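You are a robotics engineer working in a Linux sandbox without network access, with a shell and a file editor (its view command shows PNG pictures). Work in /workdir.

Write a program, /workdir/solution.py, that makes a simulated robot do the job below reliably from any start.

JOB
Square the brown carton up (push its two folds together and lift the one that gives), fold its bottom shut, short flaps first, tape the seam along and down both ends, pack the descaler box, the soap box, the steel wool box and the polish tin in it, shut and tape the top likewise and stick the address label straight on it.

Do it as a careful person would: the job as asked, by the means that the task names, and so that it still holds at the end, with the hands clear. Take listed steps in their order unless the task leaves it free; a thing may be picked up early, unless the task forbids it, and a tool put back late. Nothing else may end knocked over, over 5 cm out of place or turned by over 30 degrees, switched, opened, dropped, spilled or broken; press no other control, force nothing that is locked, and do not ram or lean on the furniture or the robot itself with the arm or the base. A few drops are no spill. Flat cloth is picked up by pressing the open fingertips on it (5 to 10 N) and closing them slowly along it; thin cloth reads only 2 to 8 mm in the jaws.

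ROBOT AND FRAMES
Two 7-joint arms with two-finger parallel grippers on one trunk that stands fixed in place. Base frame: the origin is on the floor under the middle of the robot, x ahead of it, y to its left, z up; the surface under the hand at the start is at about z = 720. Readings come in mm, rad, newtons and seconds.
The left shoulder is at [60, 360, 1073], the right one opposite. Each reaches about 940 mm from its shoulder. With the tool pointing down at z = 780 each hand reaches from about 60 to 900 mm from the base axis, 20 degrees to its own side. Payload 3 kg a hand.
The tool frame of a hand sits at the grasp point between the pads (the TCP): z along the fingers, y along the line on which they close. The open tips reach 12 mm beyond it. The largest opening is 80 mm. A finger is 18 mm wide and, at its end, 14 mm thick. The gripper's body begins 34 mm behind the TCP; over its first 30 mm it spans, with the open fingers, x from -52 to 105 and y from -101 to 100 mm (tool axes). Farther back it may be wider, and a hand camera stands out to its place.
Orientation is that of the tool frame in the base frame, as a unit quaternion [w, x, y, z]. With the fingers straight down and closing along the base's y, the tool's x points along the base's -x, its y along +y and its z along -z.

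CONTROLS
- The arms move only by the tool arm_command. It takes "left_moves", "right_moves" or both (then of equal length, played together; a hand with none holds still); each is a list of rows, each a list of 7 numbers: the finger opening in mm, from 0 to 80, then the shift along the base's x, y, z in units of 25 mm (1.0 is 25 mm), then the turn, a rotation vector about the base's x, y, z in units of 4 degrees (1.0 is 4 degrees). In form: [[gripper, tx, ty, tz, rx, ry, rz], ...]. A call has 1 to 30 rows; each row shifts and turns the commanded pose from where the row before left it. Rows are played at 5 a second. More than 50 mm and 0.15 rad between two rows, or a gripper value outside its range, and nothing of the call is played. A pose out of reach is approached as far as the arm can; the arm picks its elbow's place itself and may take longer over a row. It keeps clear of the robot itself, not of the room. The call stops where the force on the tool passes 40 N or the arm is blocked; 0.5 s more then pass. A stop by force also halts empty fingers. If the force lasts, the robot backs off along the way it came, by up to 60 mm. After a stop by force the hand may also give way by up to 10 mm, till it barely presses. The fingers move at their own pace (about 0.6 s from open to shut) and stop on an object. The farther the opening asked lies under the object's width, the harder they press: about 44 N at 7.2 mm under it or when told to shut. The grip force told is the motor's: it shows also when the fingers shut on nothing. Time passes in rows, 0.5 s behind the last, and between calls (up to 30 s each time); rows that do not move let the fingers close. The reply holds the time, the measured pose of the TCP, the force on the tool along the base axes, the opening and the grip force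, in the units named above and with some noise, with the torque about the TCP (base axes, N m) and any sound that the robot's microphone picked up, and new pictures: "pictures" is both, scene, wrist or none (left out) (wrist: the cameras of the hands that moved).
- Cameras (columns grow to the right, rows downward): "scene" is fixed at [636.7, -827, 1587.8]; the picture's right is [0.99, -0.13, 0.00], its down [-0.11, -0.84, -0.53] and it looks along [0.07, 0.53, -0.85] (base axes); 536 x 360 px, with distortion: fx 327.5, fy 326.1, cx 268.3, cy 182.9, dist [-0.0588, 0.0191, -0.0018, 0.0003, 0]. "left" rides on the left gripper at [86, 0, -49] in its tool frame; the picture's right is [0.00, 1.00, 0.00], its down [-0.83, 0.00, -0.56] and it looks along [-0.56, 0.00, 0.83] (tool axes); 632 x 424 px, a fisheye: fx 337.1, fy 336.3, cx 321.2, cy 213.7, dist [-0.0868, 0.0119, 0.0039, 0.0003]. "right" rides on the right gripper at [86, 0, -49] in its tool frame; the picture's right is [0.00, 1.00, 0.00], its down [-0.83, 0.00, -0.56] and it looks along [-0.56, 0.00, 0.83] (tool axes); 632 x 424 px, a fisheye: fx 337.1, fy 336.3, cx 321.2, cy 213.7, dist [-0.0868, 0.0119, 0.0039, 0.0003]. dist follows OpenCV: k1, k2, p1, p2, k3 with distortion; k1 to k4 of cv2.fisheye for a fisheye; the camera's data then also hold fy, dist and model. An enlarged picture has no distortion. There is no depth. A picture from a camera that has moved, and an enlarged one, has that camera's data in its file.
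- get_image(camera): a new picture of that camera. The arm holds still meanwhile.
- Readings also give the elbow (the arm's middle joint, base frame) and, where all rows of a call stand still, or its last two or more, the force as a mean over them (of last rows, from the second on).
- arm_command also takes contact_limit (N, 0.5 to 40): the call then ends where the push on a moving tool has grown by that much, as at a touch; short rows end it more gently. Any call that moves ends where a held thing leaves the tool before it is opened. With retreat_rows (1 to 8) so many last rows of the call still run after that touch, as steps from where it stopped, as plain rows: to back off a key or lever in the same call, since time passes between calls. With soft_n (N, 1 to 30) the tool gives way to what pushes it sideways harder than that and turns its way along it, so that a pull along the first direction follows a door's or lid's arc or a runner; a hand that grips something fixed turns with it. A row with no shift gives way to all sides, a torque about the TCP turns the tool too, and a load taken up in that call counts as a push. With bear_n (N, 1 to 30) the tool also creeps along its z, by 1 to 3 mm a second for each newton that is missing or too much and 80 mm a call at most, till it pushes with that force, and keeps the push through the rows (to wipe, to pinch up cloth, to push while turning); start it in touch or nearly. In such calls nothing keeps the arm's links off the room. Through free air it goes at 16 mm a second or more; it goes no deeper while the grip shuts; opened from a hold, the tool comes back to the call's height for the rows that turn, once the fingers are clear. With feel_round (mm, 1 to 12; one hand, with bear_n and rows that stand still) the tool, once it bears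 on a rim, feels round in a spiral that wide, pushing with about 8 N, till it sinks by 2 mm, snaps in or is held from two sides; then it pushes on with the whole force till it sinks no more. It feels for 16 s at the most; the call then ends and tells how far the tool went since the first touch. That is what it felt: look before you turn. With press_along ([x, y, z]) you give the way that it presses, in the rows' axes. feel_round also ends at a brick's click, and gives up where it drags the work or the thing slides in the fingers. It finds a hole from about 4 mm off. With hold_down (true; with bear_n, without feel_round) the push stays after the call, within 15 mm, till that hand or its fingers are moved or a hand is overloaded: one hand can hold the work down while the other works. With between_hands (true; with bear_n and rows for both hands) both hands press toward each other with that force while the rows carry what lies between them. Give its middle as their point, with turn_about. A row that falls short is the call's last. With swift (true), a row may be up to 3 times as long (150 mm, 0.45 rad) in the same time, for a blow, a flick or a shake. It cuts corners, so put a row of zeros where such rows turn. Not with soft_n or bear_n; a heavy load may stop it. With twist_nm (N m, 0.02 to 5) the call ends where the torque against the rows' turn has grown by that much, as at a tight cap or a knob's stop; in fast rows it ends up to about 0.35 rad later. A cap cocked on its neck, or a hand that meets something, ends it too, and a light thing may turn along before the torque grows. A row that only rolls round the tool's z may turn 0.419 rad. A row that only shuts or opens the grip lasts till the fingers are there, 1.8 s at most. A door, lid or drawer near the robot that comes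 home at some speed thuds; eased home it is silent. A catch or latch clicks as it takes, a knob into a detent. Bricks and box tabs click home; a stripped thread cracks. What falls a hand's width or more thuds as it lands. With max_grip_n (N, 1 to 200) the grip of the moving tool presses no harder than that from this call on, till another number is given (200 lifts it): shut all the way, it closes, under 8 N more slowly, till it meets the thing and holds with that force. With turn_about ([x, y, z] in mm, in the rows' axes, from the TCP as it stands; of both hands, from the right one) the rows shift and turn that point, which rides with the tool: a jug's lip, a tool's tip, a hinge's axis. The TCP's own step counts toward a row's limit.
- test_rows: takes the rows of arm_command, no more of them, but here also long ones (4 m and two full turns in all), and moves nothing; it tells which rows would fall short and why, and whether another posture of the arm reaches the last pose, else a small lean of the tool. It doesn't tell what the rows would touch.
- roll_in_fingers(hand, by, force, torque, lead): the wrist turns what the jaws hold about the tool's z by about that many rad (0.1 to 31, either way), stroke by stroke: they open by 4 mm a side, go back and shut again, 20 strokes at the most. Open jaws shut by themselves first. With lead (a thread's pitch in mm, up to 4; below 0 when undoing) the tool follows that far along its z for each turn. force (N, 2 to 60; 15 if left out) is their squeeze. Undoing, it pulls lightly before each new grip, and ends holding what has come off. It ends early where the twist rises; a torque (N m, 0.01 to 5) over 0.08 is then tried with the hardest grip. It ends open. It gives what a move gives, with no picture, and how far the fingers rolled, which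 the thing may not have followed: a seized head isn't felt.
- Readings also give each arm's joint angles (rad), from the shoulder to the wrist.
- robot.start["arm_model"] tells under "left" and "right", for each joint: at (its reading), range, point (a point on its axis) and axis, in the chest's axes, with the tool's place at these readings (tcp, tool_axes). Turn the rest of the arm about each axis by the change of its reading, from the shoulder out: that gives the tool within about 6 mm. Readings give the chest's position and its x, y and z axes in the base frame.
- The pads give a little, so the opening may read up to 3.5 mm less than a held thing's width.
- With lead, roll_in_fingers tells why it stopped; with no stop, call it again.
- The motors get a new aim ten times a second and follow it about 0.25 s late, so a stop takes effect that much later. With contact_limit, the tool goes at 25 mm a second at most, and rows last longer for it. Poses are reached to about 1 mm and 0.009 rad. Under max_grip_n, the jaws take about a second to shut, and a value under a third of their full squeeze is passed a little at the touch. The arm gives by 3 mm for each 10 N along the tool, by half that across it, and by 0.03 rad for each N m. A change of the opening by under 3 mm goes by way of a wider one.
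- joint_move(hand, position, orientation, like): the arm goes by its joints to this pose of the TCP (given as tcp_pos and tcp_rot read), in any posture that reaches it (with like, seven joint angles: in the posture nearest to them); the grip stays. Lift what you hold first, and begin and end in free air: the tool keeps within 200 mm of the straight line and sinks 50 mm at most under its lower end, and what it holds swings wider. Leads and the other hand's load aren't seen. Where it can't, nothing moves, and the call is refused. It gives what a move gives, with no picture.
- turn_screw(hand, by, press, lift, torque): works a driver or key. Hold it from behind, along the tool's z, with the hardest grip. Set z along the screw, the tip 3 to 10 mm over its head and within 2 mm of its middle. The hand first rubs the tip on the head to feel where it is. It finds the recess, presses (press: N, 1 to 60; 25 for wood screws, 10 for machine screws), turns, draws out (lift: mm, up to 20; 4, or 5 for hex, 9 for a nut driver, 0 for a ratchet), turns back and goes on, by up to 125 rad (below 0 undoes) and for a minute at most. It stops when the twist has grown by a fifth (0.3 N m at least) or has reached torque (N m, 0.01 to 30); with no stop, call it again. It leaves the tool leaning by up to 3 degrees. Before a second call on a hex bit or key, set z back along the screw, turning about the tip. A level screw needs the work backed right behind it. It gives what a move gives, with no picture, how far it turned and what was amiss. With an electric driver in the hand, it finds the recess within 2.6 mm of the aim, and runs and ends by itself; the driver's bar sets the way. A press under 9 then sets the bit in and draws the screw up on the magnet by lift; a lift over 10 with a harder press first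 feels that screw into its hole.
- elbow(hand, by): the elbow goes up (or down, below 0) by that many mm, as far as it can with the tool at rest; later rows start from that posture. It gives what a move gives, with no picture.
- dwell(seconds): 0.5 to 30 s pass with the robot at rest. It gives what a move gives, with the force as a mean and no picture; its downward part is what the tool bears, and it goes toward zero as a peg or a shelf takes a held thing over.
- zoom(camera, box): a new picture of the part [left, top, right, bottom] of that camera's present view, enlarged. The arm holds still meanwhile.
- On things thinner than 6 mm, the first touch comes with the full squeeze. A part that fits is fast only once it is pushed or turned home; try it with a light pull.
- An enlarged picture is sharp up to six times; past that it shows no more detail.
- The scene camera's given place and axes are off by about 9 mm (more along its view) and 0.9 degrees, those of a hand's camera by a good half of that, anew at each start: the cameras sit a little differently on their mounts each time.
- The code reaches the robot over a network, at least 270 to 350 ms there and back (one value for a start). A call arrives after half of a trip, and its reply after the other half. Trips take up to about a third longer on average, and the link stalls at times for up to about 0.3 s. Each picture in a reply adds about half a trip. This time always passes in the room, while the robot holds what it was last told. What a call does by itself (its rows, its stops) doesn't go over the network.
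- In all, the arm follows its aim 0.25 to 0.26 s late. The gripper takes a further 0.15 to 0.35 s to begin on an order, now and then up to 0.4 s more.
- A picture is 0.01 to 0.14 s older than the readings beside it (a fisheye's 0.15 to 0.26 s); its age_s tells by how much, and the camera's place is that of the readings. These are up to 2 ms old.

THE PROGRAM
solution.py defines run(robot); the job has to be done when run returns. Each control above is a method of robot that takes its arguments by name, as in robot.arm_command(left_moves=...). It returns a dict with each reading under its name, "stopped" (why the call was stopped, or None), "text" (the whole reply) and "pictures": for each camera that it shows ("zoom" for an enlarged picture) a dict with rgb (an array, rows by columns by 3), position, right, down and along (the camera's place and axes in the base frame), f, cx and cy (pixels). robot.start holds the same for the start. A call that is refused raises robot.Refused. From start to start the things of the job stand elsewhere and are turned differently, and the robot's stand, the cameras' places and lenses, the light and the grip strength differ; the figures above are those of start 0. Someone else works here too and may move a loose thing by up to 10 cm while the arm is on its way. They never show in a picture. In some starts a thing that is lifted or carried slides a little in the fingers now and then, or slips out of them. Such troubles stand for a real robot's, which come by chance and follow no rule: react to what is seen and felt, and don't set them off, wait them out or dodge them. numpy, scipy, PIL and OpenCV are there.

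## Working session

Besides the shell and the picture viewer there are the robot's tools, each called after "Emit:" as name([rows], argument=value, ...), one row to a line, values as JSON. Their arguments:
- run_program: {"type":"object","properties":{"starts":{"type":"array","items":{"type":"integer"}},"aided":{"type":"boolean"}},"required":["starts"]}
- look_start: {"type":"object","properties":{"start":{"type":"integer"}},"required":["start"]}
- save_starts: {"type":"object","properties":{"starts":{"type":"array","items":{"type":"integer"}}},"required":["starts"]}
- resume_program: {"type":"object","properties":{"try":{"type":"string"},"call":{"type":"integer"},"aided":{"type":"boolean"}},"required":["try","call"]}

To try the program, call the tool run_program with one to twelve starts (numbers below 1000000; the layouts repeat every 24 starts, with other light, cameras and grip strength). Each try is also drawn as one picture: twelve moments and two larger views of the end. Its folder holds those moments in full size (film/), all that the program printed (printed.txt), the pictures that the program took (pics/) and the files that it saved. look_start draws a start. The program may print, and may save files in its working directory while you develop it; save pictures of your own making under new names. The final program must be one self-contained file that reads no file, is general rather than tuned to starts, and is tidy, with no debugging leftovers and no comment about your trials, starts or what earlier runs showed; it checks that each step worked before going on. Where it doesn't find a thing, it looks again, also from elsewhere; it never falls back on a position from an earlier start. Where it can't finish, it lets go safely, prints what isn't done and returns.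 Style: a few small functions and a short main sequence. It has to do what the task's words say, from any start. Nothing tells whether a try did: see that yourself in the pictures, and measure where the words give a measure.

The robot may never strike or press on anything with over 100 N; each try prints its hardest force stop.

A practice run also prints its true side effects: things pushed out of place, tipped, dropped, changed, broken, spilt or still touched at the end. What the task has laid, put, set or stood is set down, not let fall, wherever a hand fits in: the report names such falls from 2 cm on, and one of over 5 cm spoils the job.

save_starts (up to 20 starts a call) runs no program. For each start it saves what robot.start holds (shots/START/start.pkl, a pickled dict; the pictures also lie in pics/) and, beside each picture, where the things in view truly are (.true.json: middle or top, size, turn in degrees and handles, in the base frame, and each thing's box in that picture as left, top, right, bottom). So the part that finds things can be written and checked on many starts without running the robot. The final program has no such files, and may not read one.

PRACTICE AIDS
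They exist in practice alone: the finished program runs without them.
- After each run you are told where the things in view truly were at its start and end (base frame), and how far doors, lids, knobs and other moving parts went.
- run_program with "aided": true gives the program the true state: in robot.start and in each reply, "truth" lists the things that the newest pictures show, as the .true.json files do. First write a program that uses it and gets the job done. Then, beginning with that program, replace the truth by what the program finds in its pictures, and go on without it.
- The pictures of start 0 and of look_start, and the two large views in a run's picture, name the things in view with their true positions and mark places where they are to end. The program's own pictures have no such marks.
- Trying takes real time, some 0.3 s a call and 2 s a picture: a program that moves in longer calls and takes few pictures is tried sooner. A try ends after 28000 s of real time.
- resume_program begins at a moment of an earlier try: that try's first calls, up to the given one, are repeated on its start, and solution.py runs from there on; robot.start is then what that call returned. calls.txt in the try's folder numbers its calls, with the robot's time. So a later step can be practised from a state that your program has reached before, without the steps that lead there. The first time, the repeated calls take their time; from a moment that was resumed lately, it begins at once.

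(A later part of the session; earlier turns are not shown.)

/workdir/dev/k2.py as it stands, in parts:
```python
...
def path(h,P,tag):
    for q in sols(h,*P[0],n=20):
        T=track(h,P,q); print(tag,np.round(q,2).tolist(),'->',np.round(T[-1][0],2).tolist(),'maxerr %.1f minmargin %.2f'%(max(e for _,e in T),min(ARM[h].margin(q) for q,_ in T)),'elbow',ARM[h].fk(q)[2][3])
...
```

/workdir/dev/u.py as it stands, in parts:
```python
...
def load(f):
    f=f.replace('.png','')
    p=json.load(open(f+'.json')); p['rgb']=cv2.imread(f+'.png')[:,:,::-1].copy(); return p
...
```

View /workdir/view/a.png

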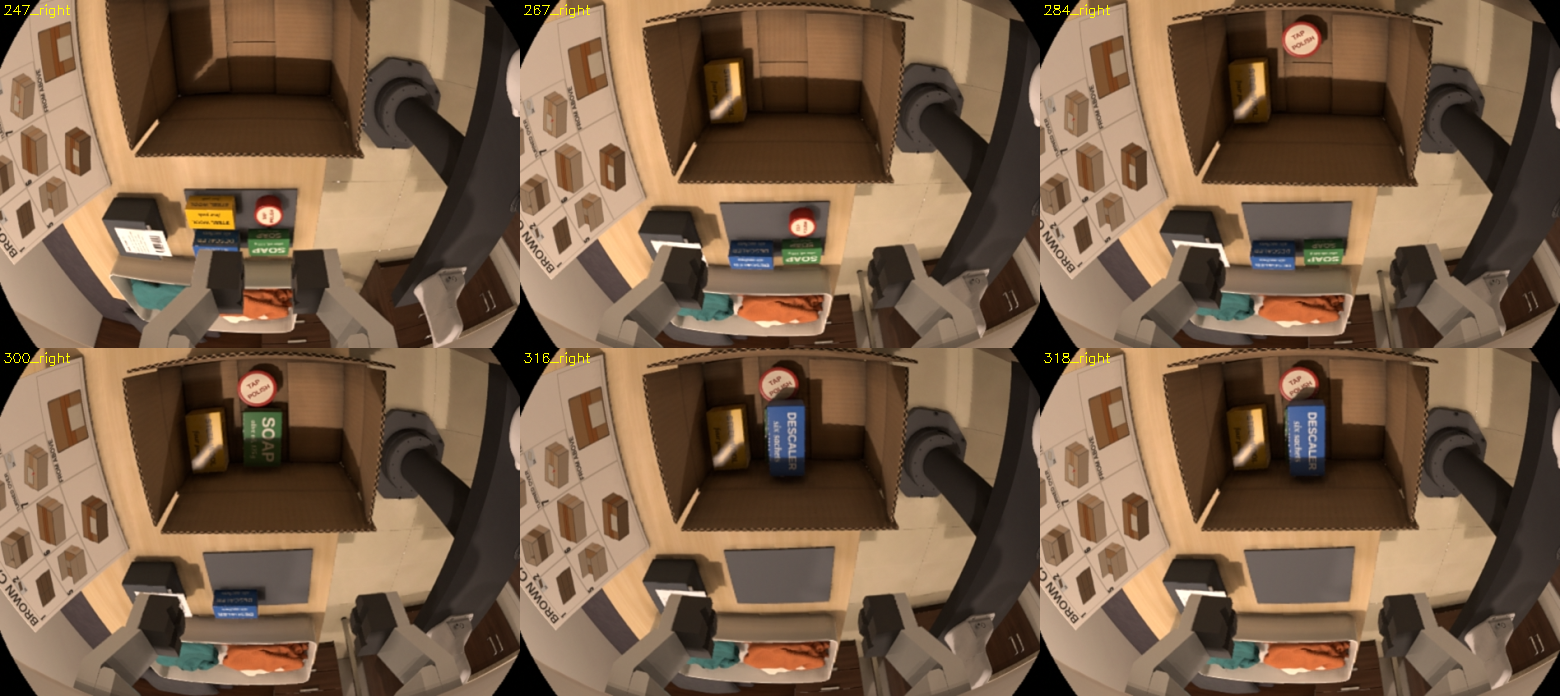

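View /workdir/view/b.png

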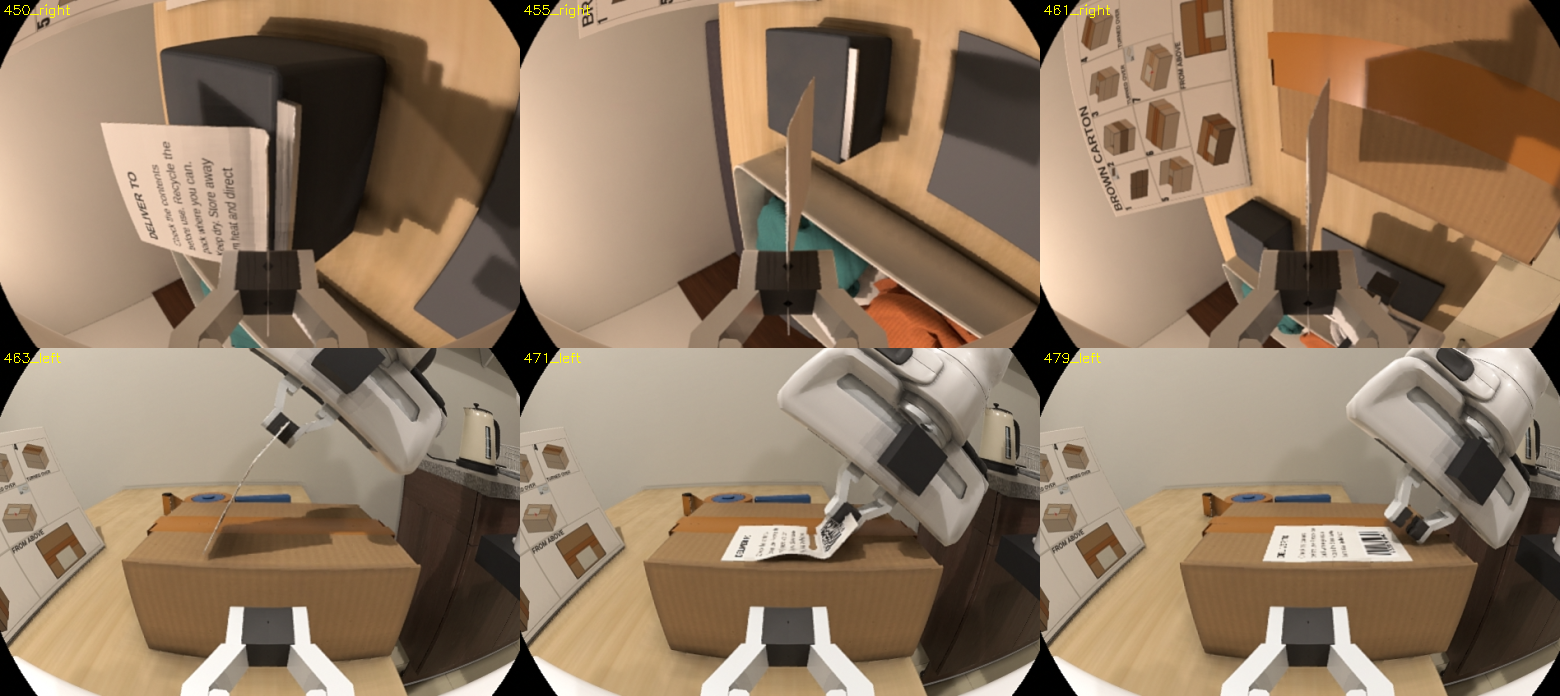

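```bash
cd /workdir && ls shots | wc -l && cat > dev/lay.py <<'E'
import json,glob
def truth(s):
    T={}
    for f in glob.glob(f'/workdir/shots/{s}/**/*.true.json',recursive=True):
        d=json.load(open(f)); d=d if isinstance(d,list) else d.get('things',d)
        for t in d: T[t['name']]=t
    return T
if __name__=='__main__':
  for s in range(22):
    T=truth(s)
    g=lambda n:('%d,%d/%d'%(*T[n]['centre'][:2],T[n].get('yaw',0))) if n in T else '-'
    print(s,*[f'{k}:{g(n)}' for k,n in (('W','steel wool box'),('T','polish tin'),('S','soap box'),('D','descaler box'),('brd','grey board'),('bsk','wash basket'),('lab','address label'),('gun','blue tape gun'),('C','brown carton'))])
E
python3 dev/lay.py; python3 - <<'E'
import sys; sys.path.insert(0,'/workdir/dev')
from lay import *
T=truth(0); print(list(T)); print(T['label feeder']); print(T['address label']); print([v for k,v in T.items() if 'goal' in k])
E
```

```text
24
0 W:641,-71/173 T:750,-85/83 S:738,-177/173 D:629,-163/173 brd:689,-125/83 bsk:800,205/-90 lab:875,-74/-79 gun:- C:672,-384/-93
1 W:599,60/-170 T:708,79/100 S:723,-12/-170 D:615,-31/-170 brd:661,23/100 bsk:- lab:858,61/-79 gun:- C:688,-225/-89
2 W:732,-32/4 T:622,-40/-86 S:616,52/4 D:725,60/4 brd:674,11/-86 bsk:- lab:860,22/-71 gun:- C:691,-282/-92
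3 W:792,54/78 T:768,-53/-12 S:678,-33/78 D:702,74/78 brd:734,11/-12 bsk:800,305/-90 lab:907,71/-84 gun:- C:711,-297/-75
4 W:732,-132/4 T:622,-141/-86 S:615,-49/4 D:725,-41/4 brd:- bsk:- lab:874,-74/-97 gun:- C:667,-359/-89
5 W:728,-5/-14 T:622,22/-104 S:644,111/-14 D:751,84/-14 brd:686,54/-104 bsk:800,355/-90 lab:869,77/-90 gun:- C:687,-231/-81
6 W:610,-31/-98 T:626,78/172 S:717,64/-98 D:701,-45/-98 brd:664,16/172 bsk:- lab:852,66/-94 gun:- C:747,-272/-97
7 W:731,43/-3 T:621,50/-93 S:627,141/-3 D:736,135/-3 brd:679,93/-93 bsk:- lab:863,94/-87 gun:- C:705,-239/-106
8 W:727,-17/-5 T:617,-8/-95 S:625,84/-5 D:734,75/-5 brd:676,34/-95 bsk:800,305/-90 lab:864,68/-89 gun:- C:684,-276/-67
9 W:729,48/-5 T:620,56/-95 S:627,148/-5 D:737,139/-5 brd:678,99/-95 bsk:800,355/-90 lab:857,102/-89 gun:- C:755,-222/-84
10 W:753,-17/0 T:643,-16/-90 S:643,76/0 D:753,75/0 brd:698,30/-90 bsk:800,305/-90 lab:873,31/-83 gun:- C:761,-216/-95
11 W:760,-137/12 T:652,-159/-78 S:633,-69/12 D:741,-46/12 brd:696,-102/-78 bsk:800,205/-90 lab:893,-43/-113 gun:- C:716,-372/-108
12 W:619,32/-170 T:727,51/100 S:743,-40/-170 D:634,-58/-170 brd:681,-5/100 bsk:- lab:872,68/-108 gun:- C:709,-298/-89
13 W:736,-20/-2 T:626,-17/-92 S:629,75/-2 D:739,72/-2 brd:682,29/-92 bsk:800,305/-90 lab:882,62/-100 gun:- C:701,-289/-76
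14 W:641,29/-166 T:748,55/104 S:770,-34/-166 D:663,-60/-166 brd:705,-3/104 bsk:800,305/-90 lab:892,43/-87 gun:- C:657,-255/-89
15 W:772,-75/2 T:662,-79/-88 S:659,13/2 D:769,17/2 brd:716,-30/-88 bsk:- lab:889,58/-88 gun:- C:713,-278/-100
16 W:658,-46/-97 T:671,63/173 S:762,52/-97 D:749,-57/-97 brd:- bsk:- lab:879,39/-76 gun:- C:659,-281/-85
17 W:768,-105/-2 T:659,-100/-92 S:662,-8/-2 D:772,-13/-2 brd:- bsk:- lab:902,-50/-100 gun:- C:762,-387/-116
18 W:697,-84/-10 T:588,-65/-100 S:604,26/-10 D:712,7/-10 brd:650,-28/-100 bsk:800,255/-90 lab:847,-78/-79 gun:- C:717,-335/-82
19 W:720,-37/-16 T:614,-8/-106 S:639,81/-16 D:745,51/-16 brd:679,23/-106 bsk:- lab:902,50/-97 gun:- C:678,-288/-97
20 W:735,-22/0 T:625,-22/-90 S:625,70/0 D:735,70/0 brd:680,25/-90 bsk:- lab:884,25/-90 gun:- C:708,-240/-100
21 W:735,-22/0 T:625,-22/-90 S:625,70/0 D:735,70/0 brd:680,25/-90 bsk:- lab:884,25/-90 gun:- C:710,-250/-90
['brown carton', 'descaler box', 'brown carton inside', 'soap box', 'steel wool box', 'polish tin', 'address label', 'brown carton back bottom flap', 'brown carton front bottom flap', 'brown carton left bottom flap', 'orange t-shirt', 'brown carton back wall', 'grey board', 'brown carton left wall', 'wash basket', 'label feeder']
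{'name': 'label feeder', 'centre': [900.0, -69.0, 757.0], 'size': [120.0, 118.0, 75.0], 'yaw': -79.0, 'tilt': 0, 'foot_top_z': [720.0, 795.0], 'box': [175, 236, 292, 340]}
{'name': 'address label', 'centre': [875.0, -74.0, 795.0], 'size': [76.0, 114.0, 0.0], 'yaw': -79.0, 'tilt': 0, 'foot_top_z': [794.0, 796.0], 'box': [179, 255, 267, 328]}
[]
```

```bash
cd /workdir && cat runs/056_start9/log.txt | cut -c1-200 | sed -n 10,70p; tail -n 12 runs/056_start17/log.txt | cut -c1-200; grep -n "flat\|ERR" runs/056_start17/log.txt | grep -v find_flat | cut -c1-120
```

```text
13 37s __init__/park:511  l[478,260,1080] F[0,1,0] M[-0.0,-0.0,-0.0] g80.0  
14 41s __init__/find_gun:478  r[619,-630,1080] F[1,0,-1] M[-0.0,0.0,0.0] g79.9  
   gun (730.0,-592.6/13.1 s0.73)
   no truth find_gun 'tape gun'
17 47s draw_near/find_flat:518  r[621,-374,1099] F[0,0,0] M[-0.0,0.0,0.0] g79.9  
   flat (755.0,-219.6/6.3 s0.55)
       ERR(0.0,2.4/0.3)
20 56s open_up/draw_near:530  r[765,-303,790] F[0,0,0] M[-0.0,-0.0,0.0] g79.9  
21 57s open_up/draw_near:531  r[764,-304,752] F[0,0,0] M[0.0,-0.0,0.0] g79.9  
22 59s open_up/draw_near:532 B r[765,-304,746] F[-2,-1,9] M[-0.2,0.0,-0.0] g79.8  
23 63s open_up/draw_near:534 B r[597,-281,745] F[2,-1,7] M[-0.2,-0.0,0.2] g79.9  
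24 64s open_up/draw_near:535  r[595,-281,800] F[0,1,0] M[-0.0,0.0,0.0] g79.9  
25 66s draw_near/find_flat:518  r[617,-282,1095] F[0,0,0] M[0.0,0.0,-0.0] g79.9  
   flat (602.0,-197.5/-0.5 s0.53)
       ERR(0.0,2.5/0.5)
28 70s open_up/draw_near:530  r[602,-283,791] F[0,0,-1] M[0.0,0.0,0.0] g79.9  
29 71s open_up/draw_near:531  r[602,-284,753] F[0,0,0] M[-0.0,-0.0,0.0] g79.9  
30 73s open_up/draw_near:532 B r[602,-284,745] F[-2,-1,7] M[0.0,0.0,-0.0] g79.8  
31 74s open_up/draw_near:534 B r[608,-282,745] F[-3,-1,10] M[0.0,0.0,0.0] g79.8  
32 76s open_up/draw_near:535  r[608,-283,801] F[0,1,-1] M[0.0,-0.0,0.0] g79.9  
33 78s draw_near/find_flat:518  r[619,-284,1098] F[-1,0,1] M[0.0,-0.0,0.0] g79.9  
   flat (608.6,-196.3/-0.6 s0.54)
       ERR(-0.4,1.7/0.4)
36 84s open_up/push_folds:545  l[608,-56,860] F[0,0,0] M[-0.0,0.0,0.0] g0.1 r[606,-510,858] F[0,0,-1] M[0.0,-0.0,0.0] g0.0  
37 86s open_up/push_folds:545  l[608,-57,747] F[-1,0,0] M[-0.0,0.0,-0.0] g0.1 r[606,-510,744] F[1,1,0] M[0.0,-0.0,-0.0] g0.0  
38 87s open_up/push_folds:548  l[608,-57,732] F[0,0,1] M[-0.0,-0.0,0.0] g0.1 touch 
39 88s open_up/push_folds:549  l[608,-57,734] F[0,0,0] M[0.0,0.0,0.0] g0.1  
40 90s open_up/push_folds:548  r[606,-511,732] F[1,1,0] M[-0.0,0.1,0.0] g1.0 STOP row 1 (right hand): the force on the tool passed its limit at 40 N (the readings are from 
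END 40 ([609.0, -198.0, 722.0], -91.0, 0) {'backwall': 178}
61 128s draw_near/find_flat:518  r[619,-387,1097] F[-1,0,0] M[-0.0,0.0,-0.0] g79.9  
   flat (621.4,-304.3/-8.3 s0.55)
       ERR(-0.6,0.7/-0.3)
64 132s open_up/draw_near:530  r[608,-388,790] F[0,0,1] M[-0.0,0.0,0.0] g79.9  
65 132s open_up/draw_near:531  r[608,-390,753] F[0,0,0] M[0.0,0.0,0.0] g79.9  
66 135s open_up/draw_near:532 B r[609,-390,745] F[-2,0,7] M[-0.1,0.0,-0.1] g79.9  
67 136s open_up/draw_near:534 B r[608,-388,746] F[-3,-1,7] M[-0.3,0.1,-0.1] g79.9  
68 137s open_up/draw_near:535  r[607,-388,802] F[0,1,-1] M[0.0,0.0,0.0] g79.9  
69 140s draw_near/find_flat:518  r[621,-388,1097] F[0,1,-1] M[0.0,0.0,0.0] g79.9  
   flat (618.0,-301.9/-5.4 s0.57)
       ERR(-1.0,2.1/-0.4)
END 71 ([619.0, -304.0, 722.0], -95.0, 0) {'backwall': 178}
17:   flat (762.6,-385.4/-25.7 s0.56)
18:       ERR(0.6,1.6/0.3)
25:   flat (644.4,-313.5/-18.2 s0.55)
26:       ERR(0.4,1.5/-0.2)
33:   flat (630.4,-307.5/-13.3 s0.50)
34:       ERR(-2.6,2.5/0.7)
41:   flat (627.0,-304.9/-11.5 s0.55)
42:       ERR(-1.0,2.1/0.5)
49:   flat (623.6,-304.5/-10.1 s0.56)
50:       ERR(-0.4,1.5/-0.1)
57:   flat (621.4,-304.3/-8.3 s0.55)
58:       ERR(-0.6,0.7/-0.3)
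65:   flat (618.0,-301.9/-5.4 s0.57)
66:       ERR(-1.0,2.1/-0.4)
```

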